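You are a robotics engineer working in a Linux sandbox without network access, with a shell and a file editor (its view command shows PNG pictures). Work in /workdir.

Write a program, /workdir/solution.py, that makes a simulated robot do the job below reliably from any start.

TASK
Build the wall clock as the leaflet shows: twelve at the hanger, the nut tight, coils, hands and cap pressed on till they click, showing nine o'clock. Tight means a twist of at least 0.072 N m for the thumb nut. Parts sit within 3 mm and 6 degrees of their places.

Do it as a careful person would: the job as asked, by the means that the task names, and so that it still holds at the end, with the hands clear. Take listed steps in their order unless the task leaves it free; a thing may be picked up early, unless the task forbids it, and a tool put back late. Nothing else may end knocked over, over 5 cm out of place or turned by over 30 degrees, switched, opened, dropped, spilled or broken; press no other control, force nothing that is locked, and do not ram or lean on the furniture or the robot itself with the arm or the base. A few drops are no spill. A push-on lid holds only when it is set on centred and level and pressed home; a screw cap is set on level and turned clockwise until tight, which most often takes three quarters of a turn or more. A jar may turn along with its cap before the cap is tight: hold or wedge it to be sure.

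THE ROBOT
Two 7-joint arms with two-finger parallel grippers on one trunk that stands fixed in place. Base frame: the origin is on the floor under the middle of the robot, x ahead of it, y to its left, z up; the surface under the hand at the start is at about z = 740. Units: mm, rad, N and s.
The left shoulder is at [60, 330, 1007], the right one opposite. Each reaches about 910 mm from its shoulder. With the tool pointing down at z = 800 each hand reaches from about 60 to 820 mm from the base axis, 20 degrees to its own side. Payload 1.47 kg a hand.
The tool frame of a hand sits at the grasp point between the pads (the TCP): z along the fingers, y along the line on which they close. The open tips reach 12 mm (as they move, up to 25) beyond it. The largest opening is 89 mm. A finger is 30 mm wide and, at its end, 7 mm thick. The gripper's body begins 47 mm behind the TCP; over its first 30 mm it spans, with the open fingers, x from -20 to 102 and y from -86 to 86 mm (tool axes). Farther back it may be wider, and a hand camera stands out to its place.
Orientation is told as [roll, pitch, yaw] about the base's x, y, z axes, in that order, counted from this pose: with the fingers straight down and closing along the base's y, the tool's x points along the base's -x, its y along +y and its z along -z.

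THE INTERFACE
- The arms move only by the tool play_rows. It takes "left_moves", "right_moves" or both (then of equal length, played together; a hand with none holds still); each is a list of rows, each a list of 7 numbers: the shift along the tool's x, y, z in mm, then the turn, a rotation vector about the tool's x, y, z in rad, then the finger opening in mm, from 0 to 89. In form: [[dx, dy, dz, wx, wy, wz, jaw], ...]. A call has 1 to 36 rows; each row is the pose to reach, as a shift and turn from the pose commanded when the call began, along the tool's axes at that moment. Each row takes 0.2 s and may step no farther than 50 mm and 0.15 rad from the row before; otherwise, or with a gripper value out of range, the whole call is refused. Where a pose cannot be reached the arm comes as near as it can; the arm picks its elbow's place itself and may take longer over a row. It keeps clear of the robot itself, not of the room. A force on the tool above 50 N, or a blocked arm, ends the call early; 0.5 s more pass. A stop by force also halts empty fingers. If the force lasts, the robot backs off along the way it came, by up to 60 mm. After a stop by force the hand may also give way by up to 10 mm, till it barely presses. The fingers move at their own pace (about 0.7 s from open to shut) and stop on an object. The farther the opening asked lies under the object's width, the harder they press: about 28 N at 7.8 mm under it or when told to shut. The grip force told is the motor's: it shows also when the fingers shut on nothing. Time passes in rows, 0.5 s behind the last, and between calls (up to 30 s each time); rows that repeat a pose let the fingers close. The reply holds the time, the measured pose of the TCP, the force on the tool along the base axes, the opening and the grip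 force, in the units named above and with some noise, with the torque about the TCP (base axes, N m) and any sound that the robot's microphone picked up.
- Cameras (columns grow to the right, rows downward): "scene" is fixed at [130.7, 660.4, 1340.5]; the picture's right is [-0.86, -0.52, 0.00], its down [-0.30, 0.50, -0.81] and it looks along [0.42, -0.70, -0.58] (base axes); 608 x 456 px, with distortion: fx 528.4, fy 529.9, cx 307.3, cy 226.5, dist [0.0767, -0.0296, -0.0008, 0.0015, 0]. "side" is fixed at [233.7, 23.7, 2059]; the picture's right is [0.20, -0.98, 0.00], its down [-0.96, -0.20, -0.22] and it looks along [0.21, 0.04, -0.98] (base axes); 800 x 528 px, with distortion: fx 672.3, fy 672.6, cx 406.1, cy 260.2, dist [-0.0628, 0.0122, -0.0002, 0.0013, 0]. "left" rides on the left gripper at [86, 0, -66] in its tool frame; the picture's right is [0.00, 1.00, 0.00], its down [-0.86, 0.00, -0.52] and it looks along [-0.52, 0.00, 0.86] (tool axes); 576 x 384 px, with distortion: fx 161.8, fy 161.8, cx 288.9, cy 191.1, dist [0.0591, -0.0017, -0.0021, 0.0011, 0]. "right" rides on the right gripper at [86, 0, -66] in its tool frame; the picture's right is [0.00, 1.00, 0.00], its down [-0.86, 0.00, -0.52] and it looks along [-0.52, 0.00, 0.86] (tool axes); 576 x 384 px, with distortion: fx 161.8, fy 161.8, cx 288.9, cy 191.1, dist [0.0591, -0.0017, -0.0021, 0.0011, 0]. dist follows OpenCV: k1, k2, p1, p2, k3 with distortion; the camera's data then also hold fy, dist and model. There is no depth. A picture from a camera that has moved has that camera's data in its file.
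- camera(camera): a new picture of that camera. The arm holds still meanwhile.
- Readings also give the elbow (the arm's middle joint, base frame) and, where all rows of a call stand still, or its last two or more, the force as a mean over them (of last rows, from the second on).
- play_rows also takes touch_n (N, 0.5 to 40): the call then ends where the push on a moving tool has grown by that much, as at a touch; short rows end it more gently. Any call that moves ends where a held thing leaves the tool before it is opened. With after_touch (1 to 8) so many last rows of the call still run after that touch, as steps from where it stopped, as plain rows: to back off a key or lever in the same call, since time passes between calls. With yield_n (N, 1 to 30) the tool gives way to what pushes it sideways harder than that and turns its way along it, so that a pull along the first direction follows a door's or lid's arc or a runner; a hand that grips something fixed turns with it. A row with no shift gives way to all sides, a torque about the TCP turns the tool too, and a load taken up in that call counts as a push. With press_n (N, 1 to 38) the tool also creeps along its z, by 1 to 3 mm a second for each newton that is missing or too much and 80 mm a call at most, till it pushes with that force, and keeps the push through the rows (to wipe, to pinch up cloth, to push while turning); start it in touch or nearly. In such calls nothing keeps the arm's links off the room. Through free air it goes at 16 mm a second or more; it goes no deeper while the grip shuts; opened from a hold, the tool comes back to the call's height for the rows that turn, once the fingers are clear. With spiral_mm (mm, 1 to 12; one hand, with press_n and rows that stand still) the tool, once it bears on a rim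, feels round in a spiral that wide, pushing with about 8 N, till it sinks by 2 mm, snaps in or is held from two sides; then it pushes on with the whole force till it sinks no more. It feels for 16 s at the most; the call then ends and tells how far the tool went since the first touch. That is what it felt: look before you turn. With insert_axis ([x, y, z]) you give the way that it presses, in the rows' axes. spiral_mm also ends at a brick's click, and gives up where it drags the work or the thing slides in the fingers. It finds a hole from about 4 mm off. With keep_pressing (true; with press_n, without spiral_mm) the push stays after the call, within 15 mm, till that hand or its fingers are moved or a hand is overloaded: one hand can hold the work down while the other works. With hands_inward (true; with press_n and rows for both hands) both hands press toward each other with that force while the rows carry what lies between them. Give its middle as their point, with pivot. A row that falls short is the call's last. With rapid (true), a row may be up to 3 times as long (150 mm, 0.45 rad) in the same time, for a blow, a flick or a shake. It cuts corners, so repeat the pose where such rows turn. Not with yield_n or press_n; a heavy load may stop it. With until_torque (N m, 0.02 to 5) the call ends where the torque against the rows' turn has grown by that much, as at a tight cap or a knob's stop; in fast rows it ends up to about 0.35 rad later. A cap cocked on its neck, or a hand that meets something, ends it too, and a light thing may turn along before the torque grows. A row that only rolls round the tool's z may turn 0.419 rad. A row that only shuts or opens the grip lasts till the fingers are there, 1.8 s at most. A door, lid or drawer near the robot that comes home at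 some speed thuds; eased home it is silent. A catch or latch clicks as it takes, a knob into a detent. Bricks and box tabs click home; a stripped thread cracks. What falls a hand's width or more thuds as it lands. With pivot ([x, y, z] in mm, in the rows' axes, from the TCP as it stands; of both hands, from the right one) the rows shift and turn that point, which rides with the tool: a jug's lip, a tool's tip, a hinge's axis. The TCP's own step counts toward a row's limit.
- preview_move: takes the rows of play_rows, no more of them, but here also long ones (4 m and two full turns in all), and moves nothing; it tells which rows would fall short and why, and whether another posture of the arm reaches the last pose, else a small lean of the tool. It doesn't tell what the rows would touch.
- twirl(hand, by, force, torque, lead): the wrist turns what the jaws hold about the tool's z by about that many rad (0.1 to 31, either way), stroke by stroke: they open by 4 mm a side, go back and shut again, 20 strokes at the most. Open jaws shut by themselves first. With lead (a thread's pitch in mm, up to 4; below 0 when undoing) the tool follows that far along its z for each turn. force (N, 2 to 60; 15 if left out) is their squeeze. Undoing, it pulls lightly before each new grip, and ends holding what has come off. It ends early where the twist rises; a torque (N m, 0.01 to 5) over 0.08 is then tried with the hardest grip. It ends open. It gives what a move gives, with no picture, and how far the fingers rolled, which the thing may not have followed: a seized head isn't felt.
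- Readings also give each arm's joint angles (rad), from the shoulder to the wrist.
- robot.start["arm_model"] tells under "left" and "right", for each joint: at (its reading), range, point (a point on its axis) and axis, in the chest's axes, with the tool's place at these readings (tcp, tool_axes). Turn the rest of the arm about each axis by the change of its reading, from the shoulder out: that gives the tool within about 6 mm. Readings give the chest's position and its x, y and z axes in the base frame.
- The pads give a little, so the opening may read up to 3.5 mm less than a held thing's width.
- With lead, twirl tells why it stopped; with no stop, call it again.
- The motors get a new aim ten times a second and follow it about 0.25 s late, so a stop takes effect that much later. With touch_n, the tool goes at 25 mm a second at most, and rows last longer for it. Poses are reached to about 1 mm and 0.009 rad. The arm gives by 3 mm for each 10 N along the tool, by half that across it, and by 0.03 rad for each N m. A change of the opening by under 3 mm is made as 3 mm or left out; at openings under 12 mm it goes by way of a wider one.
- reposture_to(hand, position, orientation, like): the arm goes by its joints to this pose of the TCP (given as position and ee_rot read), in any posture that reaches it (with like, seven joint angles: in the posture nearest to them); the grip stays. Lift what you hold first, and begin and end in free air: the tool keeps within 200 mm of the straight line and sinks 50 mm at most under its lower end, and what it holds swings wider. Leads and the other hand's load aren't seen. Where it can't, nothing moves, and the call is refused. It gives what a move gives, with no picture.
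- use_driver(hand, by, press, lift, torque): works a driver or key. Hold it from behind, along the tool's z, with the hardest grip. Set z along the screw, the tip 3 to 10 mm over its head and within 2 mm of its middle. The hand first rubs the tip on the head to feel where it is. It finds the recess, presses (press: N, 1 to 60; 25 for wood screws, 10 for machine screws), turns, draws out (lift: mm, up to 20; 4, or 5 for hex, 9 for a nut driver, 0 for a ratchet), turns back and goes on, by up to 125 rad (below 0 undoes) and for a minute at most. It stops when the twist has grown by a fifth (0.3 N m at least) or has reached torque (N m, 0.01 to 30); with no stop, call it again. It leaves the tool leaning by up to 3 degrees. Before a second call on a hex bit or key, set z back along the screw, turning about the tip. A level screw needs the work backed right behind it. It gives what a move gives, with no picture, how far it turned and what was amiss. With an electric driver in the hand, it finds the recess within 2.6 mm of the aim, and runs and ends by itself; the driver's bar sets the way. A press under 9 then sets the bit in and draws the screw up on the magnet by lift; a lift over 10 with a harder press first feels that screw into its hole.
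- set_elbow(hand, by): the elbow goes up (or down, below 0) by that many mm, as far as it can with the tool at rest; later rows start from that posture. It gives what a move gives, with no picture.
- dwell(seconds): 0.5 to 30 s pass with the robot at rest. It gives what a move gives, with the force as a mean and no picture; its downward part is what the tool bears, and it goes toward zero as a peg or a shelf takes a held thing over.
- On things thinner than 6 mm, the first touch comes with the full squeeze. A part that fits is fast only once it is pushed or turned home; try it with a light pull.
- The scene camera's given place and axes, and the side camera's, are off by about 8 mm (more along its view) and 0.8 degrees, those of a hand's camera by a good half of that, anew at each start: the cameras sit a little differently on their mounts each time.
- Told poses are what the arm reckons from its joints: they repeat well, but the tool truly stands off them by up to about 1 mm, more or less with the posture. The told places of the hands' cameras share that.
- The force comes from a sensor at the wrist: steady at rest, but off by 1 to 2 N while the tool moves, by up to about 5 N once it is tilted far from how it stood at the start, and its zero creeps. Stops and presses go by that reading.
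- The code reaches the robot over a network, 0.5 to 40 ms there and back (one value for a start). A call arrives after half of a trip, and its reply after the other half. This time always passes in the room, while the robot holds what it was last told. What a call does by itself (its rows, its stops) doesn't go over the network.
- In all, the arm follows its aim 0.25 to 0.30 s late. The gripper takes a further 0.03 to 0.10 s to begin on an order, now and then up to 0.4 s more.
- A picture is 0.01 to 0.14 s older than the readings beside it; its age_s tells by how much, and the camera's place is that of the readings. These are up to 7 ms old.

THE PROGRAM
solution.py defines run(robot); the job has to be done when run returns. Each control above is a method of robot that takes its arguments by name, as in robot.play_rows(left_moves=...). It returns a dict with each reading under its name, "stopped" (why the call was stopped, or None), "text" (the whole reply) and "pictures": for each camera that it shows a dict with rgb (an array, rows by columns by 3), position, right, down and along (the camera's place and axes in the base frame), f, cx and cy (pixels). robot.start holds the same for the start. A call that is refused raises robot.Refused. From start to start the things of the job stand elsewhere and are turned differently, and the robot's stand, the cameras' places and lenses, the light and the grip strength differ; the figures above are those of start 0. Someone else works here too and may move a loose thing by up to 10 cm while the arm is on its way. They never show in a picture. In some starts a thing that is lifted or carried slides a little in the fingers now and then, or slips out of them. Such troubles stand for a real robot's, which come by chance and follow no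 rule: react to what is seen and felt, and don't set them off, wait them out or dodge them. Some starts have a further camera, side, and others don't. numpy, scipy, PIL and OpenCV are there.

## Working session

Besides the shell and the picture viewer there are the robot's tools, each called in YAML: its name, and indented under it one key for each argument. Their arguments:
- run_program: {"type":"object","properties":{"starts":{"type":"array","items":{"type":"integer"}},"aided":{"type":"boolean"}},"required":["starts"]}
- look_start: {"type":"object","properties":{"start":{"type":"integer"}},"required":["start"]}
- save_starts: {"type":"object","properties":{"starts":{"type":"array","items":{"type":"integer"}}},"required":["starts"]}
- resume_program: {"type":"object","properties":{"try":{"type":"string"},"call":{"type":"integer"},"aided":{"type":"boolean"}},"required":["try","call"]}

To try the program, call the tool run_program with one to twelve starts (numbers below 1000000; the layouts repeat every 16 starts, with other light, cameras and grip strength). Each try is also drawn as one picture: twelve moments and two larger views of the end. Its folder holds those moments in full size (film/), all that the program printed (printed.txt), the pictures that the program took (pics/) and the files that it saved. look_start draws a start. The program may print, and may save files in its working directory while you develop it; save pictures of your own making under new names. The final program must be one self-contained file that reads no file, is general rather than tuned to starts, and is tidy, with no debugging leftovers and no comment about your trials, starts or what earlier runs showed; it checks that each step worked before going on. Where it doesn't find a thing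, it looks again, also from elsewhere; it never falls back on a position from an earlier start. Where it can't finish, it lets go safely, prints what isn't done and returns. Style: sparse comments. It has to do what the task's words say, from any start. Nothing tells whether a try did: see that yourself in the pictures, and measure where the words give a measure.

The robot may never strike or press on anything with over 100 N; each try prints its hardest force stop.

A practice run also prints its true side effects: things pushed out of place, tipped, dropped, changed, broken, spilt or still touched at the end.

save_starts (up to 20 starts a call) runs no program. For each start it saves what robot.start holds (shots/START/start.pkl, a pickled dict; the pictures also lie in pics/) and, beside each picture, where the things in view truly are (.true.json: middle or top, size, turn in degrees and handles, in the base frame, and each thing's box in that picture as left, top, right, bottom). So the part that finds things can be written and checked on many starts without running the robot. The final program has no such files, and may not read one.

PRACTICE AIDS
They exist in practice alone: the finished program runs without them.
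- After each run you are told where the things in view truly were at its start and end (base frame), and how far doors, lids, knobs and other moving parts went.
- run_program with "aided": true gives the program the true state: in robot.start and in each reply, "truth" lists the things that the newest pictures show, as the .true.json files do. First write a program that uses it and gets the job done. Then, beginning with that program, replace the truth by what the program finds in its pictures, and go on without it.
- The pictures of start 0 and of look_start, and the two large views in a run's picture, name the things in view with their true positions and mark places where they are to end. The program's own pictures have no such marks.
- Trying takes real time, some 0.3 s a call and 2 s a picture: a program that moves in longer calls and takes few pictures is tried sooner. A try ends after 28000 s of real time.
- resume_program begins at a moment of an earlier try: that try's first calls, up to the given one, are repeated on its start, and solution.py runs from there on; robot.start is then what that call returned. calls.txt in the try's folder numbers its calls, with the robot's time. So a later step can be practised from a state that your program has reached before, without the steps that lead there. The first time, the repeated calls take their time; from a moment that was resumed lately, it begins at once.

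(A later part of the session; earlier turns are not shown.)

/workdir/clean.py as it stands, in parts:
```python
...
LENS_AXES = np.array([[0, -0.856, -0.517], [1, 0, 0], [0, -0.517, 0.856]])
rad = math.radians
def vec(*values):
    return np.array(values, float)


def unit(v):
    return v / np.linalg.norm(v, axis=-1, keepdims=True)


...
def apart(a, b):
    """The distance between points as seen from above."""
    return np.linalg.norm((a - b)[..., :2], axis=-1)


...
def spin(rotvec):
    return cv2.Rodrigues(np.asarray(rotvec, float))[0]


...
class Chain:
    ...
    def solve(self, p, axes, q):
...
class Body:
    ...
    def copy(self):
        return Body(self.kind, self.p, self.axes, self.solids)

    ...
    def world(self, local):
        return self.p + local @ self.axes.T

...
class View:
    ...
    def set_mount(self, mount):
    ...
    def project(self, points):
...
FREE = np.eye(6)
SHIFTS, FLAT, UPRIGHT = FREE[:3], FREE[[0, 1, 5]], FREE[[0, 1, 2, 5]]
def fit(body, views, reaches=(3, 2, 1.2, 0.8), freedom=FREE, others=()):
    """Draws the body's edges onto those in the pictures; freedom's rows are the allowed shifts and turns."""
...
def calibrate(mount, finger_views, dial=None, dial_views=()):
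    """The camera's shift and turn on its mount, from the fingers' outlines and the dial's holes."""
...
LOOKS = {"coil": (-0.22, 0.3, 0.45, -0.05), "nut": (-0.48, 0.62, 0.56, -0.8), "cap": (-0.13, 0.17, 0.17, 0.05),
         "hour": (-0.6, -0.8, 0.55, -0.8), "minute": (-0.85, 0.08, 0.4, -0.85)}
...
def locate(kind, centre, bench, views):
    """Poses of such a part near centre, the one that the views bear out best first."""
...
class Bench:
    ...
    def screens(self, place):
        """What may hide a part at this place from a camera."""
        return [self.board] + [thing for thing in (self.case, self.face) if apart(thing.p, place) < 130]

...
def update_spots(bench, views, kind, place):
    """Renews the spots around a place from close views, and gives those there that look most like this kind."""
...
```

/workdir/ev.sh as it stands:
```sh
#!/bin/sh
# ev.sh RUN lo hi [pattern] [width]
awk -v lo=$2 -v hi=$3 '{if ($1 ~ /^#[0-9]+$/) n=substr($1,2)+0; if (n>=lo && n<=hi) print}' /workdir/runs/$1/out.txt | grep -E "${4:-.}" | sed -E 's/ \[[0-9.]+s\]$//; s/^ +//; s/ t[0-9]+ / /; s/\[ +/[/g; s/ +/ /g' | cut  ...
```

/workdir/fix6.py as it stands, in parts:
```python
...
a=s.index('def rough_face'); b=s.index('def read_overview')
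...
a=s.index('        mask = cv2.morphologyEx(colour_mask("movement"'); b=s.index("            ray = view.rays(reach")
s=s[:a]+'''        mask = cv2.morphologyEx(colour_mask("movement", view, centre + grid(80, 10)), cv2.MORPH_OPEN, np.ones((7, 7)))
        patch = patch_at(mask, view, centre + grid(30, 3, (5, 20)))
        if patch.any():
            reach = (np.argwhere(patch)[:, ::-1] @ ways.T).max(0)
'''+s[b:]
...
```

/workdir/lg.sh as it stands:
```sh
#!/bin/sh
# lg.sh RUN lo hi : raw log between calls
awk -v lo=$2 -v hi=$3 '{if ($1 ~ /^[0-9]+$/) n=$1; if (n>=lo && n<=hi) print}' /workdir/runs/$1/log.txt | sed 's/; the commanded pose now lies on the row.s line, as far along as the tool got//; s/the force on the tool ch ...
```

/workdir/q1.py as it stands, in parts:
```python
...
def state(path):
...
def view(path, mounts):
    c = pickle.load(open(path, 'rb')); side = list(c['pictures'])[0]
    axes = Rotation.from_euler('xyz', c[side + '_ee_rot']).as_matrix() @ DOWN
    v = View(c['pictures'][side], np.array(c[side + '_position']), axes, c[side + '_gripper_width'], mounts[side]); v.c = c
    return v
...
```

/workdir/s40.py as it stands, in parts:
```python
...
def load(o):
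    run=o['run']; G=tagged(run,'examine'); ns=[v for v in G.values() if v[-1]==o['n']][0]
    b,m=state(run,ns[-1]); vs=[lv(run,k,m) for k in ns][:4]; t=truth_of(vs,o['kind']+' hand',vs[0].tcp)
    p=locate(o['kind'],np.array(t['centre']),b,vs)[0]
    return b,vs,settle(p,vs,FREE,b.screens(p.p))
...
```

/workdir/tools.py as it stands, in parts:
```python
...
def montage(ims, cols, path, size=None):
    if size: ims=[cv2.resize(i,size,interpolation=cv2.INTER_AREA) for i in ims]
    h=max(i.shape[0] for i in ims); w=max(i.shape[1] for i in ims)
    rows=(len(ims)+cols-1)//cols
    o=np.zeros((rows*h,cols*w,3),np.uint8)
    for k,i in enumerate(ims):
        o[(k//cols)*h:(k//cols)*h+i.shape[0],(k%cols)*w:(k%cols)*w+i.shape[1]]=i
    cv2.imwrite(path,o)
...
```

View /workdir/v/a.png

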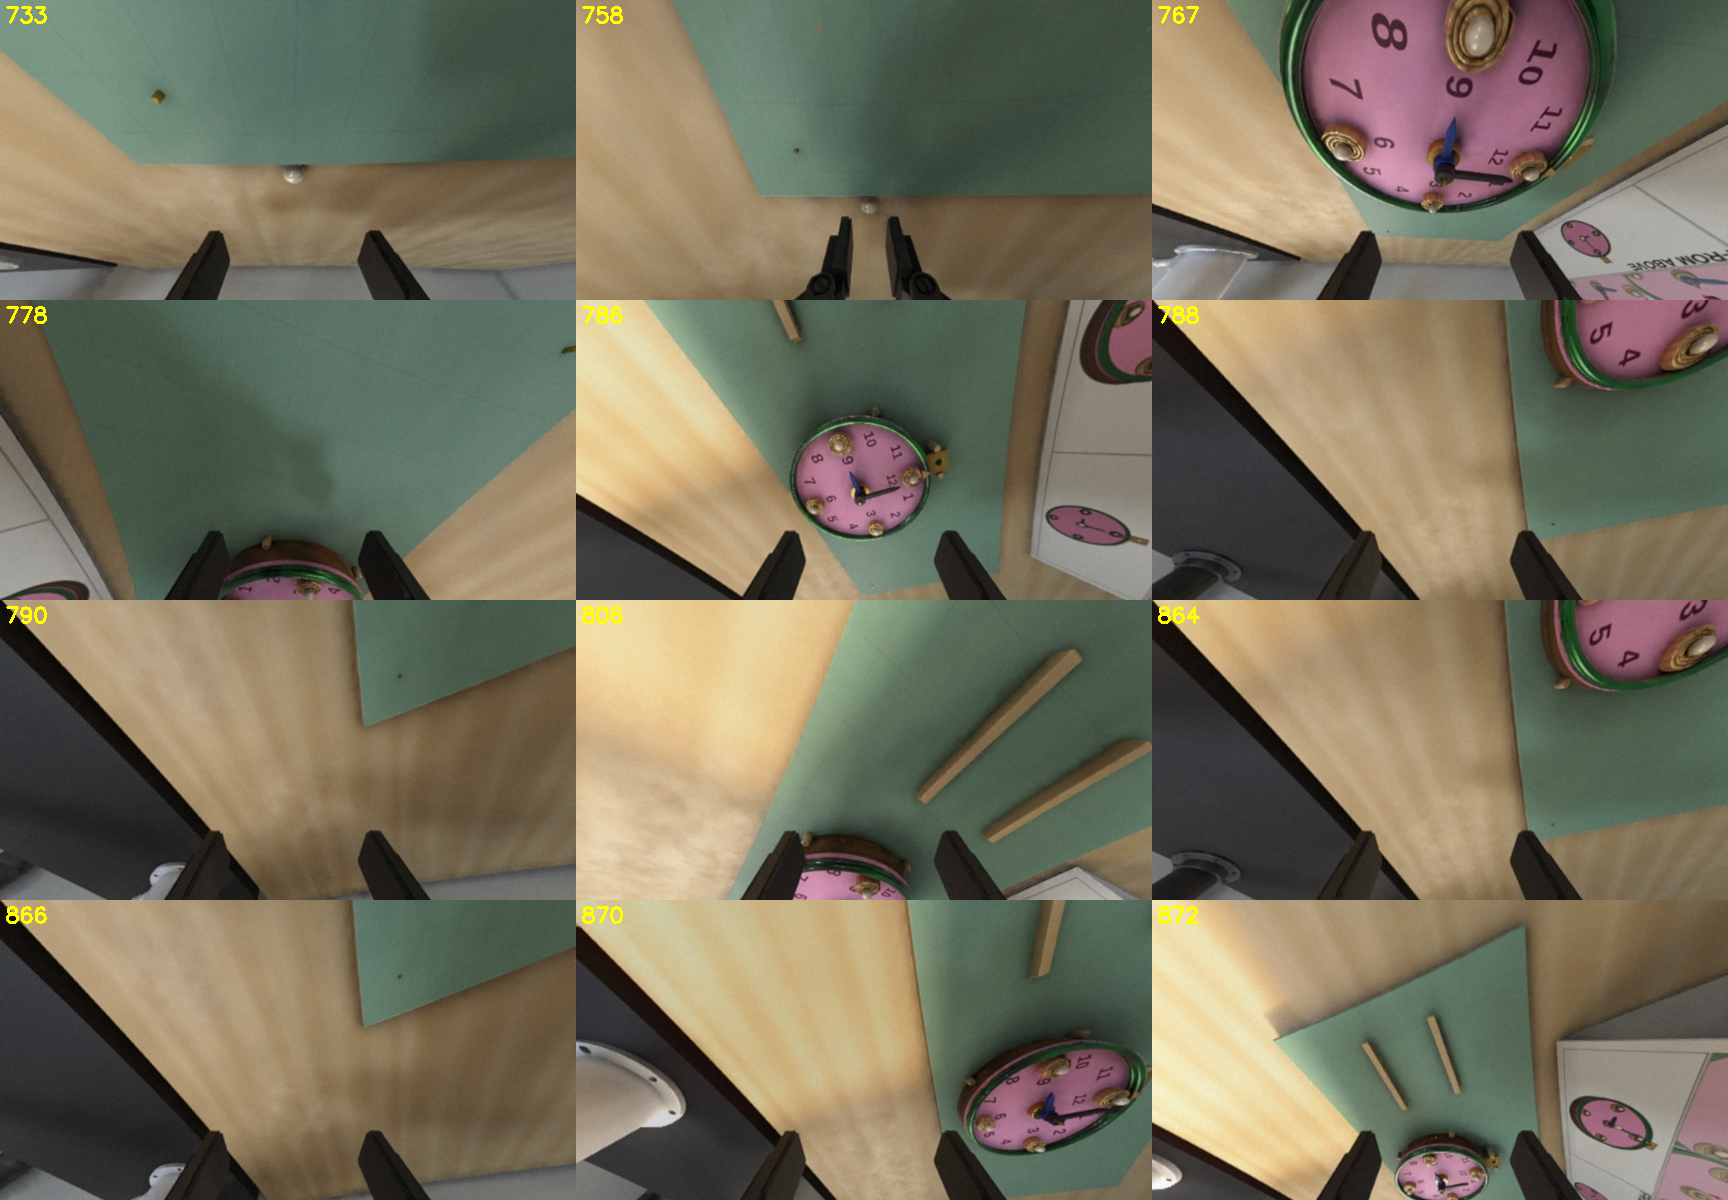

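```bash
cd /workdir && df -h . | tail -1; for r in $(ls -d runs/* | cut -c6-8 | sort -u | tail -14); do echo -n "$r:$(ls runs/${r}_*/c*.pkl 2>/dev/null | wc -l) "; done; echo; nproc; sed -n 30,75p p2_shapes.py; grep -n '"board"' p2_shapes.py; ./ev.sh 049_start100 560 842 'examine|survey|feel|roll|plan_ferry|Once|drag' 190 | head -40
```

```text
/dev/vda        252G   24G   58G  30% /
036:7 037:9 038:1655 039:7 040:7 041:1 042:96 043:1999 044:2420 045:26 046:64 047:0 048:0 049:1072 
2
        feet = [self.at + self.radius * heading(bearing(towards) + side * swing) for side in (-1, 1) if swing]
        return np.vstack([self.rims] + [line(foot + self.low * UP, foot + self.high * UP) for foot in feet])


class Prism:
    def __init__(self, corners, low, high, gap=2.0):
        self.low, self.high = low, high
        feet = np.c_[corners, np.zeros(len(corners))]
        ends = np.roll(feet, -1, 0)
        self.normals = unit(np.cross(ends - feet, UP))
        self.levels = (self.normals * feet).sum(1)
        self.lines = np.vstack([line(a + z * UP, b + z * UP, gap) for a, b in zip(feet, ends) for z in (low, high)]
                               + [line(a + low * UP, a + high * UP, gap) for a in feet if high - low > 5])

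    def distance(self, p):
        return np.maximum((p @ self.normals.T - self.levels).max(-1),
                          np.maximum(self.low - p[..., 2], p[..., 2] - self.high))

    def edges(self, eye):
        return self.lines


def box(xs, ys, zs, gap=3.0):
    return Prism([(xs[0], ys[0]), (xs[1], ys[0]), (xs[1], ys[1]), (xs[0], ys[1])], *zs, gap)


def pointer(half, shoulder, length, thick):
    return Prism([(4, -half), (shoulder, -half), (length, 0), (shoulder, half), (4, half)], 0, thick, 1.5)


class Ball:
    def __init__(self, radius, z, cut=None):
        self.radius, self.centre = radius, z * UP
        self.cut = z - radius if cut is None else cut

    def distance(self, p):
        return np.maximum(np.linalg.norm(p - self.centre, axis=-1) - self.radius, self.cut - p[..., 2])

    def edges(self, eye):
        outline = circle(self.centre, self.radius, unit(eye - self.centre), 1.0)
        rim = circle(self.cut * UP, math.sqrt(max(0.01, self.radius ** 2 - (self.centre[2] - self.cut) ** 2)), gap=1.0)
        facing = ((rim[:, :3] - self.centre) * (eye - rim[:, :3])).sum(1) > 0
        shown = (facing != (eye[2] < self.cut)) & (self.cut > self.centre[2] - self.radius)
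        return np.vstack([outline[outline[:, 2] > self.cut], rim[shown]])


148:    "board": [box((-140, 140), (-280, 280), (-12, 0), 8)],
#565 examine nut at [543. -104. 752.] -> nut p[542.7 -104.7 752. ] yaw -0.0 tilt 0 sc 0.65 | err [-0.3 0.3 0. ] T0
#618 examine hour at [609. -32. 752.] -> hour p[607.7 -34.7 752. ] yaw 81.8 tilt 0 sc 0.73 | err [-0.5 -0.4 0.5] T0 dyaw -0.2
#654 examine minute at [653. -113. 752.] -> minute p[651. -115.5 752. ] yaw 47.1 tilt 0 sc 0.63 | err [-0.4 0.1 0.5] T0 dyaw 0.1
#654 plan_ferry right az -133 lean 0 x_up 0.00 pt [0. 0. 22.9] jaw 24
#683 examine minute at [511. -33. 752.] -> minute p[522.1 -25.9 752. ] yaw -150.9 tilt 0 sc 0.61 | err [-0.3 0.3 0.5] T0 dyaw 0.1
#732 examine cap at [555. -10. 752.] -> None
#752 survey cap(524,-153,740|1.3) coil(527,193,780|2.5) cap(670,163,752|1.6) cap(725,-139,740|2.1) cap(758,242,740|1.8)
#770 examine cap at [524. -154. 740.] -> cap p[527.9 -154.7 747.7] yaw 180.0 tilt 105 sc 0.66 | err [-0.7 0.3 0.3] T92
#770 plan_ferry left az -120 lean 0 x_up 0.00 pt [-11.5 -0. 21.4] jaw 20
#795 examine cap at [541. -79. 752.] -> cap p[542.9 -79.3 759.7] yaw 73.6 tilt 105 sc 0.54 | err [-0.7 0.4 0.3] T109
#797 roll left [551.5 -85.6 786.1] -> [532.8 -72. 786.1] stopped None
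#820 feel_cap cap p[538. -74.9 752. ] yaw 39.9 tilt 0 sc 0.52 | err [-0. 0.1 -0.3] T0 <- tilt 0
#820 examine cap at [537. -75. 752.] -> cap p[538. -74.9 752. ] yaw 39.9 tilt 0 sc 0.52 | err [-0. 0.1 -0.3] T0
```

```bash
cd /workdir && cat > q4.py <<'EOF'
from q1 import *
import collections, os
KIND = {'coil': 'hour coil', 'nut': 'thumb nut', 'cap': 'pearl cap', 'hour': 'hour hand', 'minute': 'minute hand', 'movement': 'clock movement'}
CTR = {'coil': (0, 0, 8.2), 'nut': (0, 0, 4), 'cap': (0, 0, 5.7), 'hour': (12.5, 0, 3.5), 'minute': (20, 0, 3.5), 'movement': (-8, 0, 24.3)}
def index(R):
    p=R+'/idx.pkl'
    if os.path.exists(p): return pickle.load(open(p,'rb'))
    out=[]
    for l in open(R+'/log.txt'):
        w=l.split(None,3)
        if len(w)>2 and w[1]=='camera': out.append((int(w[0]),w[2],eval(w[3])))
    pickle.dump(out,open(p,'wb')); return out
def groups(R, what, side=None):
    g=collections.defaultdict(list)
    for n,s,tag in index(R):
        if tag and tag[0]==what and side in (None,s): g[tag].append(n)
    return g
def state_at(R,n):
    ns=[int(f[-7:-4]) if f[-8]=='s' else int(f[-8:-4]) for f in glob.glob(R+'/s*.pkl')]
    return state(R+'/s%03d.pkl'%min(k for k in ns if k>=n))
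def truth_near(vs,kind,p):
    ts=[t for v in vs for t in v.c['truth'] or () if t['name']==KIND[kind]]
    return min(ts,key=lambda t:np.linalg.norm(p-t['centre'])) if ts else None
def target(vs):
    A=np.zeros((3,3)); b=np.zeros(3)
    for v in vs:
        d=v.tool@(spin([0,rad(-10),0])@LENS_AXES[:,2]); M=np.eye(3)-np.outer(d,d); A+=M; b+=M@v.place
    return np.linalg.solve(A+1e-6*np.eye(3),b)
if __name__=='__main__':
  res=[]
  for R in sorted(glob.glob('runs/04[39]_*')+glob.glob('runs/038_*')):
    gs=groups(R,'examine','right')
    if not gs: continue
    V=lambda ns,m:[view(R+'/c%03d.pkl'%n,m) for n in ns]
    first=list(gs.values())[0]
    bench,m=state_at(R,first[-1])
    fv=V([n for n,s,t in index(R) if s=='right'][:2],m)
    sv=V(list(groups(R,'survey','right').values())[0],m)
    ms=dict(A=m['right'])
    ms['B']=calibrate(m['right'],fv,bench.board.copy(),sv)
    ms['C']=calibrate(m['right'],fv,bench.board.copy(),sv+V(first[:4],m))
    for tag,ns in list(gs.items())[:3]:
        kind=tag[1]; vs=V(ns[:4],m); bench,_=state_at(R,ns[-1])
        t=truth_near(vs,kind,target(vs))
        if t is None or apart(target(vs),np.array(t['centre']))>60 or kind=='movement': continue
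        ms['D']=calibrate(m['right'],fv,bench.board.copy(),vs)
        for v in vs: v.set_mount(ms['C'])
        b0=locate(kind,np.array(t['centre']),bench,vs)[0]
        row=[]
        for k,mm in ms.items():
            for v in vs: v.set_mount(mm)
            b=fit(b0.copy(),vs,(2,1.2,.8,.8),FREE if kind!='cap' else SHIFTS,bench.screens(b0.p)); e=b.world(vec(*CTR[kind]))-t['centre']
            row+=[b.score,np.linalg.norm(e[:2]),e[2]]
        res.append(row); print(R[5:],kind,np.array(row),flush=True)
  res=np.array(res); print(res.mean(0)); print(res[:,::3].min(0), res[:,1::3].max(0))
EOF
timeout 560 python3 q4.py
```

```text
038_start30 hour [0.66 0.58 1.69 0.66 0.7  1.6  0.66 0.68 1.47 0.66 0.62 1.58]
038_start30 minute [0.62 1.25 1.25 0.63 1.18 1.2  0.63 1.2  1.11 0.63 1.25 1.19]
038_start31 minute [0.46 0.92 1.25 0.47 0.91 1.21 0.47 0.96 0.98 0.47 0.89 1.26]
038_start31 minute [0.48 1.06 1.15 0.48 1.05 1.14 0.47 1.1  0.93 0.48 1.02 1.23]
038_start32 minute [0.64 1.42 1.76 0.59 1.39 1.77 0.66 1.44 1.64 0.63 1.41 1.76]
038_start33 minute [0.59 0.76 0.76 0.58 0.75 0.76 0.58 0.75 0.64 0.6  0.78 0.73]
038_start34 hour [0.71 0.95 2.3  0.7  0.95 2.27 0.7  0.95 2.11 0.61 0.95 2.29]
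038_start35 nut [ 0.55  0.21 -0.18  0.54  0.21 -0.14  0.55  0.21 -0.22  0.55  0.23 -0.17]
038_start35 minute [ 0.56  0.46  0.03  0.56  0.43  0.09  0.56  0.43 -0.02  0.56  0.42  0.14]
038_start36 minute [0.51 0.95 0.14 0.57 1.04 0.23 0.58 1.04 0.34 0.55 1.   0.29]
038_start37 minute [0.58 1.27 1.91 0.6  1.21 1.91 0.58 1.19 1.95 0.59 1.24 1.87]
043_start23 minute [0.63 1.07 0.78 0.63 1.09 0.81 0.63 1.06 0.84 0.62 1.03 0.83]
043_start26 hour [ 0.63  1.26 -0.19  0.62  1.26 -0.09  0.62  1.22 -0.03  0.59  1.27  0.07]
043_start26 minute [ 0.55  0.88 -0.    0.56  0.84  0.07  0.54  0.84  0.06  0.56  0.86  0.04]
043_start38 minute [0.67 0.26 0.72 0.64 0.31 0.7  0.65 0.3  0.63 0.68 0.27 0.72]
043_start38 cap [ 0.49  0.69 -0.47  0.48  0.64 -0.46  0.48  0.65 -0.53  0.48  0.66 -0.49]
043_start39 minute [0.64 0.86 1.21 0.64 0.87 1.21 0.65 0.86 1.19 0.66 0.86 1.28]
043_start40 minute [0.63 0.34 0.42 0.63 0.33 0.47 0.62 0.33 0.42 0.63 0.34 0.48]
043_start40 cap [ 0.42  0.5  -0.38  0.41  0.49 -0.34  0.42  0.5  -0.42  0.42  0.51 -0.4 ]
043_start41 minute [0.64 0.32 0.78 0.66 0.3  0.84 0.62 0.32 0.74 0.67 0.32 0.83]
043_start42 hour [0.62 0.99 0.78 0.62 0.99 0.78 0.62 0.99 0.74 0.62 1.03 0.88]
043_start42 minute [0.55 0.7  0.98 0.55 0.69 0.97 0.55 0.7  0.94 0.52 0.72 0.99]
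043_start43 coil [ 0.4   1.18 -0.08  0.4   1.16 -0.05  0.4   1.17 -0.1   0.39  1.16  0.  ]
043_start43 nut [ 0.64  0.74 -0.57  0.63  0.76 -0.51  0.62  0.74 -0.57  0.66  0.78 -0.5 ]
043_start44 nut [0.51 1.43 1.2  0.47 1.47 1.21 0.49 1.45 1.32 0.53 1.41 1.28]
043_start44 hour [0.46 1.62 1.88 0.42 1.62 1.9  0.44 1.61 1.99 0.47 1.6  1.92]
043_start44 minute [0.41 1.79 1.76 0.38 1.72 1.27 0.35 1.75 1.17 0.43 1.83 2.09]
043_start45 minute [0.61 0.33 0.59 0.62 0.33 0.64 0.64 0.33 0.55 0.63 0.34 0.63]
043_start46 hour [0.69 0.47 1.2  0.66 0.38 1.08 0.67 0.4  1.07 0.68 0.42 1.18]
043_start46 minute [0.62 0.82 0.65 0.63 0.74 0.6  0.63 0.74 0.6  0.63 0.84 0.71]
043_start47 minute [0.47 0.33 1.11 0.46 0.37 1.11 0.44 0.33 1.   0.47 0.36 1.14]
043_start47 minute [0.56 0.85 1.1  0.56 0.75 0.89 0.55 0.72 0.74 0.56 0.74 0.87]
049_start100 minute [0.61 0.39 0.74 0.61 0.39 0.78 0.61 0.36 0.63 0.6  0.41 0.74]
049_start110 hour [0.62 0.47 0.42 0.62 0.41 0.53 0.65 0.44 0.54 0.65 0.47 0.66]
049_start110 minute [ 0.48  0.6  -0.25  0.51  0.65 -0.14  0.51  0.72 -0.19  0.51  0.74 -0.12]
049_start111 minute [0.51 0.29 0.35 0.5  0.32 0.3  0.48 0.3  0.11 0.51 0.3  0.39]
049_start111 minute [ 0.59  0.71 -0.16  0.62  0.65 -0.14  0.62  0.59 -0.29  0.61  0.66 -0.14]
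049_start2001 minute [ 0.25  2.36 -3.02  0.25  2.38 -2.98  0.25  2.4  -2.94  0.25  2.41 -2.98]
049_start2001 minute [ 0.28  1.77 -1.7   0.29  1.74 -1.73  0.28  1.73 -1.73  0.29  1.78 -1.67]
049_start3012 minute [0.6  0.46 0.51 0.63 0.54 0.48 0.62 0.52 0.51 0.64 0.55 0.57]
[0.55 0.86 0.56 0.55 0.85 0.56 0.55 0.85 0.5  0.56 0.86 0.6 ]
[0.25 0.25 0.25 0.25] [2.36 2.38 2.4  2.41]
```

```bash
cd /workdir && cat > q5.py <<'EOF'
from q4 import *
for R,k in (('runs/049_start2001',0),('runs/043_start44',2),('runs/049_start100',0)):
    gs=groups(R,'examine','right'); tag,ns=list(gs.items())[k]
    bench,m=state_at(R,ns[-1]); vs=[view(R+'/c%03d.pkl'%n,m) for n in ns[:7]]
    t=truth_near(vs,'minute',target(vs)); b=locate('minute',np.array(t['centre']),bench,vs)[0]
    print(R,tag,b.score,b.world(vec(*CTR['minute']))-t['centre'])
    for v in vs:
        d=unit(b.middle-v.place); e1=unit(np.cross(d,v.axes[:,1])); e2=np.cross(d,e1)
        c=fit(b.copy(),[v],(3,2,1.2,.8,.8),np.array([np.r_[e1,0,0,0],np.r_[e2,0,0,0]]),bench.screens(b.p))
        bo=fit(bench.board.copy(),[v],(3,2,1.2,.8),SHIFTS[:2])
        print('  dist %.0f'%np.linalg.norm(b.middle-v.place),'shift',c.p-b.p,'px',v.project(c.middle)-v.project(b.middle),'sc %.2f'%c.score,'q',np.array(v.c['right_joint angles']).round(1), 'board',(bo.p-bench.board.p)[:2], 'age',v.c['pictures']['right'].get('age_s'))
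EOF
python3 q5.py
```

```text
runs/049_start2001 ('examine', 'movement', 60) 0.3537751988332606 [-0.84 -0.58  0.4 ]
  dist 160 shift [-0.72  0.93 -0.09] px [1.21 0.66] sc 0.51 q [ 0.2  0.7  0.2  1.5 -0.2  1.   2.4] board [0.6  0.57] age 0.111
  dist 203 shift [ 0.78  0.37 -0.82] px [-0.82 -0.9 ] sc 0.49 q [ 0.2  1.1  0.4  0.8 -0.4  1.3  0.9] board [-0.23  3.04] age 0.118
  dist 286 shift [ 0.93  0.38 -0.84] px [ 0.43 -0.81] sc 0.42 q [ 0.2  1.1  0.7  0.8 -0.6  1.4 -0.5] board [-0.93  3.73] age 0.126
  dist 258 shift [-2.39 -0.34 -2.01] px [-0.61 -2.29] sc 0.54 q [ 0.3  0.7  0.3  1.5 -0.2  1.  -2.1] board [0.75 3.96] age 0.121
  dist 248 shift [ 0.31  1.64 -1.19] px [ 1.72 -0.76] sc 0.75 q [ 0.2  0.7  0.4  1.5 -0.3  1.  -2.3] board [-5.46  4.07] age 0.127
  dist 282 shift [ 0.07  0.47 -0.76] px [-0.46 -1.02] sc 0.39 q [ 0.5  1.  -0.   1.1  0.1  0.8 -0.5] board [-0.73  4.09] age 0.127
  dist 155 shift [ 0.25 -0.75 -0.19] px [ 0.1  -0.98] sc 0.54 q [ 0.6  0.9 -0.4  1.2  0.4  1.1  1.4] board [-1.72  0.54] age 0.119
runs/043_start44 ('examine', 'minute', 529) 0.5418334210940892 [0.66 1.9  0.5 ]
  dist 108 shift [0.22 0.55 0.72] px [0.16 1.4 ] sc 0.49 q [0.1 0.9 0.1 1.3 0.4 0.7 2. ] board [0.42 0.03] age 0.12
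  dist 127 shift [-0.94  0.59  0.95] px [-0.    1.94] sc 0.65 q [ 0.2  1.1  0.1  0.9 -0.1  1.1  0.8] board [-0.53 -0.15] age 0.116
  dist 117 shift [-0.26 -1.14  0.75] px [0.55 1.86] sc 0.70 q [ 0.   1.1  0.4  0.9 -0.3  1.2 -0.7] board [0.34 2.56] age 0.135
  dist 97 shift [ 0.88 -0.35  0.97] px [0.28 2.33] sc 0.60 q [-0.   0.9  0.4  1.3 -0.9  0.8 -1.8] board [2.14 0.12] age 0.121
runs/049_start100 ('examine', 'minute', 644) 0.628342688087683 [-0.38  0.11  0.5 ]
  dist 116 shift [ 0.15 -0.03  0.04] px [-0.22  0.07] sc 0.62 q [0.2 0.7 0.2 1.7 0.4 0.5 1.9] board [-0.41  0.15] age 0.02
  dist 106 shift [-0.16  0.11  0.19] px [-0.05  0.43] sc 0.73 q [ 0.1  1.   0.4  1.  -0.   1.4  0.8] board [ 0.22 -1.12] age 0.031
  dist 101 shift [-0.1 -0.2  0.2] px [-0.02  0.52] sc 0.66 q [ 0.2  1.   0.4  1.  -0.6  1.6 -0.5] board [1.06 0.18] age 0.031
  dist 111 shift [0.05 0.13 0.01] px [0.21 0.  ] sc 0.63 q [-0.1  0.7  0.6  1.7 -1.1  0.8 -1.6] board [-0.15 -0.25] age 0.041
```

```bash
cd /workdir && sed -i "s/for R,k in .*/for R,k in (('runs\/049_start2001',0),('runs\/049_start2001',2)):/; s/tag,ns=list(gs.items())\[k\]/tag,ns=[g for g in gs.items() if g[0][1]=='minute'][k]/" q5.py && python3 q5.py; ./lg.sh 049_start2001 425 442 260
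```

```text
runs/049_start2001 ('examine', 'minute', 424) 0.2935567592990819 [-1.52  1.75 -0.78]
  dist 100 shift [-0.19 -0.4  -0.55] px [-0.05 -1.15] sc 0.54 q [0.1 0.7 0.2 1.8 0.5 0.5 1.9] board [-6.19 -0.43] age 0.108
  dist 91 shift [ 0.55 -0.47 -0.76] px [ 0.24 -1.93] sc 0.69 q [0.  1.  0.3 1.1 0.  1.4 0.7] board [-0.31  0.61] age 0.102
  dist 90 shift [ 0.99 -0.42  0.03] px [ 2.   -0.13] sc 0.65 q [ 0.1  1.   0.4  1.1 -0.6  1.5 -0.5] board [1.63 1.98] age 0.097
  dist 99 shift [ 0.17  0.75 -0.14] px [ 1.25 -0.43] sc 0.60 q [-0.1  0.7  0.5  1.7 -1.1  0.7 -1.6] board [2.95 0.24] age 0.111
  dist 98 shift [-0.66  0.44 -0.91] px [ 0.34 -2.  ] sc 0.60 q [ 0.3  0.6  0.   1.8 -0.7  0.4 -1.9] board [-0.95  1.05] age 0.11
  dist 88 shift [ 0.63 -0.32 -0.24] px [ 1.23 -0.71] sc 0.19 q [ 0.4  1.  -0.1  0.9 -0.   1.6 -0.4] board [4.61 2.24] age 0.099
  dist 97 shift [-0.22 -0.99 -1.15] px [ 0.64 -2.51] sc 0.67 q [ 0.4  0.8 -0.3  1.5  0.8  1.   1.1] board [-2.72 -2.03] age 0.099
runs/049_start2001 ('examine', 'minute', 479) 0.19590128737065066 [-1.05  1.18 -3.25]
  dist 101 shift [-0.46 -0.46 -0.79] px [ 0.27 -1.63] sc 0.46 q [ 0.6  0.7 -0.4  1.7  1.   0.7  1.6] board [ 4.71 -1.62] age 0.115
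  dist 92 shift [ 0.36 -0.49 -0.6 ] px [ 0.43 -1.5 ] sc 0.37 q [ 0.3  1.  -0.2  1.1  0.4  1.5  0.6] board [-0.15 -0.26] age 0.109
  dist 90 shift [-0.11  0.7  -0.6 ] px [-0.8  -1.56] sc 0.24 q [ 0.4  1.  -0.1  1.1 -0.2  1.4 -0.7] board [4.03 0.86] age 0.103
  dist 99 shift [-0.19  0.73 -0.53] px [ 0.93 -1.25] sc 0.27 q [ 0.3  0.6 -0.   1.8 -0.7  0.5 -1.8] board [-0.06  0.23] age 0.108
  dist 100 shift [-0.31  0.63 -0.53] px [ 0.81 -1.22] sc 0.30 q [ 0.3  0.6  0.   1.8 -0.7  0.4 -1.9] board [-0.81  0.81] age 0.106
  dist 90 shift [ 0.79 -0.1  -0.49] px [ 1.09 -1.4 ] sc 0.35 q [ 0.4  1.  -0.2  0.9 -0.   1.6 -0.4] board [5.73 1.68] age 0.095
  dist 98 shift [-0.09 -0.74 -0.87] px [ 0.35 -1.89] sc 0.41 q [ 0.4  0.8 -0.3  1.5  0.8  1.   1.1] board [-2.98 -2.65] age 0.118
425 left=(23, [186.77, -49.75, -258.69, 0.38, 0.32, 1.7, 89.0]) -> 1114.9 [470.1, 380.1, 999.4] [0.002, 0.004, -3.138] [-0.7, 0.0, -1.4] [0.01, -0.11, -0.01] 88.8 0.0 []
426 reposture_to hand=left position=[300.0, 380.0, 1000.0] orientation=[0.0, 0.0, 3.14] -> 1116.3 [299.9, 380.1, 999.5] [-0.002, 0.004, -3.14] [-0.5, -0.4, -1.4] [0.07, -0.08, -0.01] 88.8 0.0 []
427 right=(34, [403.46, -197.59, 428.77, 0.45, -0.27, 2.04, 89.0]) -> 1123.7 [673.7, -130.9, 791.9] [-0.002, -0.438, 1.07] [-0.7, 0.0, 0.3] [-0.06, -0.1, -0.06] 88.4 0.2 []
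428 camera right ('examine', 'minute', 424)
429 right=(21, [25.82, 28.24, -11.98, -0.66, -0.0, -1.42, 89.0]) -> 1128.5 [635.1, -142.2, 791.8] [-0.005, -0.44, 2.637] [-1.2, -0.9, 0.6] [0.05, -0.2, -0.1] 88.4 0.0 []
430 camera right ('examine', 'minute', 424)
431 right=(21, [25.72, 28.42, -11.97, -0.66, -0.0, -1.42, 89.0]) -> 1133.2 [646.3, -181.2, 791.5] [0.0, -0.434, -2.075] [-0.2, 0.0, -0.3] [-0.03, -0.01, 0.0] 88.4 0.0 []
432 camera right ('examine', 'minute', 424)
433 right=(21, [25.58, 28.3, -11.91, -0.66, -0.0, -1.42, 89.0]) -> 1138.0 [684.8, -170.0, 791.5] [0.004, -0.438, -0.506] [0.2, 0.6, -0.4] [-0.13, -0.01, -0.06] 88.4 0.2 []
434 camera right ('examine', 'minute', 424)
   >>> locate minute p[ 657.4 -159.2  741.8] yaw 33.4 tilt 19 sc 0.32 | err [-1.2  1.4 -0.2] T18 dyaw -2.6 [2.1s]
   >>> locate minute p[ 636.4 -142.2  741.4] yaw 179.0 tilt 47 sc 0.21 | err [-57.6  11.8  -8. ] T18 dyaw 143.0 [1.2s]
435 right=(3, [-22.64, 0.03, -48.51, 0.0, 0.0, 0.0, 89.0]) -> 1142.7 [684.4, -170.1, 845.2] [0.004, -0.438, -0.506] [0.5, 0.8, -0.8] [-0.17, 0.01, -0.08] 88.4 0.0 []
436 reposture_to hand=right position=[684.63, -170.43, 895.0] orientation=[0.0, -0.44, -0.5] -> 1144.1 [684.4, -170.3, 895.0] [-0.002, -0.435, -0.503] [0.3, 0.7, -0.7] [-0.15, -0.01, -0.08] 88.4 0.1 []
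437 right=(10, [42.73, 4.26, 94.32, -0.07, 0.0, -0.14, 89.0]) -> 1146.6 [687.7, -167.1, 791.2] [-0.002, -0.433, -0.351] [0.3, 1.1, -0.7] [-0.21, -0.01, -0.08] 88.4 0.0 []
438 camera right ('examine', 'minute', 424)
439 right=(27, [38.44, -24.53, -17.94, 0.88, -0.0, 1.9, 89.0]) -> 1152.6 [639.5, -176.1, 791.3] [-0.002, -0.433, -2.44] [-0.5, -0.5, 0.0] [0.04, -0.08, -0.01] 88.4 0.0 []
440 camera right ('examine', 'minute', 424)
441 right=(27, [38.5, -24.54, -17.95, 0.88, -0.0, 1.9, 89.0]) -> 1158.6 [656.5, -129.0, 791.4] [-0.002, -0.438, 1.749] [-1.0, -0.8, 0.6] [0.02, -0.15, -0.09] 88.4 0.1 []
442 camera right ('examine', 'minute', 424)
   >>> locate minute p[ 657.1 -159.2  741.4] yaw 33.7 tilt 18 sc 0.30 | err [-1.5  1.5 -0.6] T18 dyaw -2.3 [3.2s]
   >>> examine minute at [ 660. -157.  740.] -> None [7.0s]
```

```bash
cd /workdir && cat > q6.py <<'EOF'
import os; os.environ['OMP_NUM_THREADS']=os.environ['OPENBLAS_NUM_THREADS']='1'
from q4 import *
cv2.setNumThreads(1)
from multiprocessing import Pool
def work(R):
    out=[]
    for tag,ns in groups(R,'examine').items():
        if tag[1]=='movement' or len(ns)<2: continue
        try: bench,m=state_at(R,ns[-1])
        except ValueError: continue
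        ns=ns[:4]; vs=[view(R+'/c%03d.pkl'%n,m) for n in ns]; p=target(vs)
        if not 700<p[2]<820: continue
        update_spots(bench,vs,tag[1],p)
        near=sorted((s for s in bench.spots if apart(s.p,p)<45),key=lambda s:apart(s.p,p))[:2]
        for i,s in enumerate(near):
            for kind in LOOKS:
                if s.unlike[kind]>6 or (i and kind!=tag[1]): continue
                b=locate(kind,s.p,bench,vs)[0]
                t=truth_near(vs,kind,b.p); e=99 if t is None else np.linalg.norm(b.world(vec(*CTR[kind]))-t['centre'])
                anyt=min([(apart(b.middle,np.array(t['centre'])),t['name']) for v in vs for t in v.c['truth'] if t['name'] in KIND.values()],default=(99,''))
                out.append(dict(R=R,ns=ns,kind=kind,p=b.p,axes=b.axes,score=b.score,err=e,unlike=s.unlike[kind],near=anyt,sought=tag[1]))
    pickle.dump(out,open(R+'/cands.pkl','wb')); return len(out)
if __name__=='__main__':
    with Pool(2) as P:
        for n in P.imap_unordered(work,sorted(glob.glob('runs/04[349]_*')+glob.glob('runs/038_*'))[::-1]): print(n,end=' ',flush=True)
EOF
timeout 3000 python3 q6.py
```

```text
42 27 73 45 28 49 63 38 89 53 47 49 34 79 31 43 
Still running in the background as job /tmp/bash_jobs.1000/5c4958181363 (pid 13905).
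```

```bash
cd /workdir && grep -h "Once more" runs/038_*/out.txt runs/04[39]_*/out.txt runs/04[78]_*/printed.txt | sed 's/.*Once more, as //' | sort | uniq -c | sort -rn; ./ev.sh 049_start111 360 440 'examine|feel|roll|plan_|Once|drag|seize' 190 | head -20;  for s in 31 47; do ./ev.sh $(ls runs | grep -E "0(38|43)_start$s") 330 520 'examine minute|roll|plan_f|Once' 170 | head -8; done
```

```text
     14 the hour hand doesn't go on
     12 the fingers can't get at the minute hand
      7 the minute hand slipped in the fingers
      7 the grip missed the minute hand
      5 the hour hand slipped in the fingers
      5 the hour hand has slid in the fingers
      4 the nut slipped in the fingers
      4 the nut slides over the thread, so it is upside down
      4 the movement slipped in the fingers
      4 the coil slipped in the fingers
      4 the coil has slid in the fingers
      3 the face slipped in the fingers
      3 the face has slid in the fingers
      2 the face doesn't go on
      2 the cap slipped in the fingers
      2 the cap isn't felt where it was seen
      2 the cap doesn't go on
      1 the minute hand has slid in the fingers
      1 the grip missed the cap
      1 the fingers can't get at the cap
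      1 something is in the way of the fingers at the cap
#384 examine minute at [651. -146. 740.] -> minute p[645.2 -143.8 744.9] yaw -1.5 tilt 55 sc 0.51 | err [0.2 -0.2 0.4] T53 dyaw 5.5
#384 plan_fitting None
#384 plan_ferry None None
#384 plan_ferry None None
#390 drag right [644.9 -156.8 777.4] -> [640. -184.3 777.4] stopped None
#398 examine minute at [654. -174. 740.] -> minute p[643.2 -156.6 746.8] yaw -8.4 tilt 175 sc 0.59 | err [-0.3 -0.6 -0.2] T175 dyaw -179.4
#398 plan_fitting None
#398 plan_ferry left az 172 lean 15 x_up -0.26 pt [10. -0. 25.5] jaw 12
#407 seize left width 5.2
#408 plan_laying [483.3 -15.5 785.5] z_axis [0.7 -0.09 -0.71] -> minute p[517.4 -20.1 793.5] yaw 172.2 tilt 115 sc 0.00 | err [-151. 140.7 11.9] T171 dyaw -0.8
Once more, as the minute hand slipped in the fingers
#433 examine minute at [505. -19. 752.] -> minute p[543.7 -23.2 752. ] yaw 178.5 tilt 0 sc 0.61 | err [-0.3 0.4 0.5] T0 dyaw -0.5
#433 plan_fitting az 178 lean 0 x_up 0.00 pt [0. 0. 23.9] jaw 24
#440 seize left width 12.0
#346 plan_fitting az 132 lean 0 x_up 0.00 pt [0. 0. 23.5] jaw 26
Once more, as the hour hand slipped in the fingers
#373 plan_fitting az -31 lean 0 x_up 0.00 pt [0. 0. 23.5] jaw 26
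Once more, as the hour hand has slid in the fingers
#433 plan_fitting az 157 lean 0 x_up 0.00 pt [0. 0. 23.5] jaw 26
#482 examine minute at [648. -146. 740.] -> None
#508 examine minute at [527. 89. 780.] -> None
#378 plan_fitting az -30 lean 0 x_up 0.00 pt [0. 0. 23.5] jaw 26
#414 examine minute at [650. -146. 740.] -> minute p[645.3 -143.8 746.8] yaw -1.9 tilt 53 sc 0.49 | err [0.3 -0.2 2.3] T53 dyaw 5.1
#414 plan_fitting None
#414 plan_ferry right az -93 lean 16 x_up -0.26 pt [-11.5 0. 25.9] jaw 19
Once more, as the grip missed the minute hand
#445 examine minute at [650. -147. 740.] -> minute p[646.9 -143.5 746.9] yaw -2.3 tilt 55 sc 0.56 | err [0.9 -0.2 2.4] T56 dyaw 6.7
#445 plan_fitting None
#445 plan_ferry left az -68 lean 28 x_up 0.00 pt [-11.5 0. 25.9] jaw 19
```

```bash
cd /workdir && cat > seq.py <<'EOF'
import json,glob,numpy as np,sys
R='runs/%s/'%sys.argv[1]; lo,hi=int(sys.argv[2]),int(sys.argv[3])
fs=sorted(glob.glob(R+'pics/*.json'), key=lambda n:int(n.split('/')[-1].split('_')[0]))
out=[]
for f in fs:
    n=int(f.split('/')[-1].split('_')[0])
    if not lo<=n<=hi or 'true' in f: continue
    j=json.load(open(f)); p=np.array(j['position']); a=np.array(j['along']); t=p+a*(755-p[2])/a[2]
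    out.append('%d%s(%d,%d,%d)'%(n,f.split('_')[-1][0],*t[:2],p[2]))
print(' '.join(out))
EOF
python3 seq.py 047_start111 380 700; echo; python3 seq.py 047_start110 560 800
```

```text
399l(625,198,868) 401l(470,174,868) 403l(570,52,867) 407l(569,52,868) 409l(469,173,868) 411l(623,198,867) 413l(621,-33,827) 415l(586,-10,827) 417l(562,-44,827) 420l(597,-67,826) 422l(582,-26,869) 427l(555,134,908) 442l(568,53,867) 444l(469,173,868) 447l(623,199,867) 450l(545,158,903) 461l(568,52,868) 463l(471,173,868) 465l(624,200,867) 467l(624,199,867) 469l(470,174,868) 472l(569,51,867) 476r(656,-135,815) 478r(640,-141,815) 480r(644,-157,815) 482r(659,-151,814) 490r(649,-198,815) 493r(648,-183,814) 495r(637,-211,843) 497r(628,-218,857) 504l(650,-154,836) 518l(468,-30,856) 520l(439,11,826) 522l(463,15,827) 524l(496,-11,827) 526l(506,5,826) 528l(457,-8,826) 530l(466,-48,827) 532l(517,-20,868) 543l(475,-64,826) 545l(450,-65,826) 547l(471,-7,827) 549l(504,-33,827) 553l(412,-68,914) 559l(624,199,868) 561l(471,173,868) 564l(569,52,868) 568l(458,-72,827) 570l(427,-44,827) 572l(456,-14,827) 574l(482,-14,826) 578l(423,-37,868) 585l(569,52,867) 587l(470,174,868) 589l(624,199,868) 591l(481,-16,827) 593l(455,-14,826) 596l(427,-45,827) 598l(458,-73,826) 600l(476,-29,868) 609l(569,52,868) 611l(470,173,868) 613l(624,198,868) 615l(521,-60,827) 617l(490,-33,827) 619l(462,-64,827) 621l(466,-89,826) 623l(557,118,951) 627l(348,8,952) 629l(347,-191,951) 631l(652,-31,952) 636r(429,-72,952) 640r(568,56,951) 642r(607,-72,952) 646l(464,-152,843) 648l(449,-174,815) 652l(462,-164,814) 654l(473,-176,815) 656l(442,-158,857) 671l(624,198,868) 673l(470,174,868) 675l(569,52,868) 677l(545,-93,827) 679l(512,-67,826) 681l(539,-34,827) 683l(570,-61,826) 688l(570,-82,827) 690l(510,-62,827) 692l(537,-30,827) 694l(570,-56,827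) 696l(542,-61,869)

563l(622,53,868) 565l(519,170,867) 567l(674,199,868) 569l(674,199,868) 571l(521,171,867) 573l(623,51,868) 575l(493,-125,815) 577l(482,-113,815) 579l(471,-105,815) 581l(506,-114,815) 584l(498,-105,815) 586l(471,-130,814) 588l(513,-118,815) 591l(452,-112,856) 605l(548,-63,827) 607l(515,-10,826) 610l(540,-4,827) 614l(573,-30,827) 616l(566,-12,827) 618l(516,-27,827) 620l(554,-62,827) 629l(561,-42,868) 634l(598,142,909) 653l(675,200,868) 655l(521,171,868) 657l(623,50,868) 659l(557,26,855) 663l(581,0,855) 665l(564,-5,855) 669l(590,-11,827) 671l(552,49,827) 673l(528,-12,827) 676l(552,27,854) 687l(573,2,868) 692l(599,142,909) 711l(675,199,868) 713l(519,171,868) 715l(623,51,868) 717l(555,26,855) 719l(581,0,855) 721l(563,-5,855) 723l(590,-10,826) 727l(554,48,827) 729l(530,-13,826) 731l(553,26,855) 745l(571,-3,855) 747l(550,9,855) 749l(521,6,855) 753l(583,-32,855) 755l(559,49,827) 757l(537,-12,826) 759l(559,27,855) 770l(581,2,869) 775l(598,141,908) 784l(622,50,868) 786l(519,170,868) 789l(673,199,868)
```

```bash
cd /workdir && python3 - <<'EOF'
import cv2, numpy as np
from tools import montage
ims=[]
for n in (605,607,610,614,629,634,669,671,673,687,692,727,729,755,757,770,775):
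    im=cv2.imread(f'runs/047_start110/pics/{n}_left.png')
    cy=225 if n in (629,687,770) else 250 if n in (634,692,775) else 165
    im=cv2.resize(im[cy-50:cy+50,239:339],(300,300),interpolation=cv2.INTER_CUBIC); cv2.putText(im,str(n),(5,22),0,0.7,(0,255,255),2); ims.append(im)
montage(ims,6,'v/a.png')
EOF
awk '$1>=585 && $1<=640' runs/047_start110/calls.txt | awk '{printf "%s:%s:%s ", $1,$2,substr($4,1,4)}'
```

```text
585:1555.2:play 586:1556.4:play 587:1557.6:play 588:1558.9:play 589:1562.3:play 590:1566.9:play 591:1568.2:play 592:1569.6:play 593:1574.4:play 594:1574.4:came 595:1579.3:play 596:1579.3:came 597:1584.3:play 598:1584.3:came 599:1587.6:play 600:1587.6:came 601:1588.7:play 602:1590.0:repo 603:1594.3:play 604:1594.4:came 605:1599.7:play 606:1599.7:came 607:1601.0:play 608:1602.4:repo 609:1607.5:play 610:1607.5:came 611:1613.7:play 612:1613.7:came 613:1619.7:play 614:1619.7:came 615:1625.0:play 616:1625.0:came 617:1629.2:play 618:1630.6:repo 619:1637.4:play 620:1638.2:play 621:1640.0:play 622:1641.0:play 623:1642.2:play 624:1646.0:play 625:1647.4:play 626:1650.0:play 627:1650.0:came 628:1652.8:play 629:1654.2:play 630:1655.4:play 631:1658.7:play 632:1658.7:came 633:1659.6:play 634:1662.0:play 635:1669.6:play 636:1671.1:play 637:1678.7:play 638:1680.2:play 639:1687.8:play 640:1689.2:play 
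```

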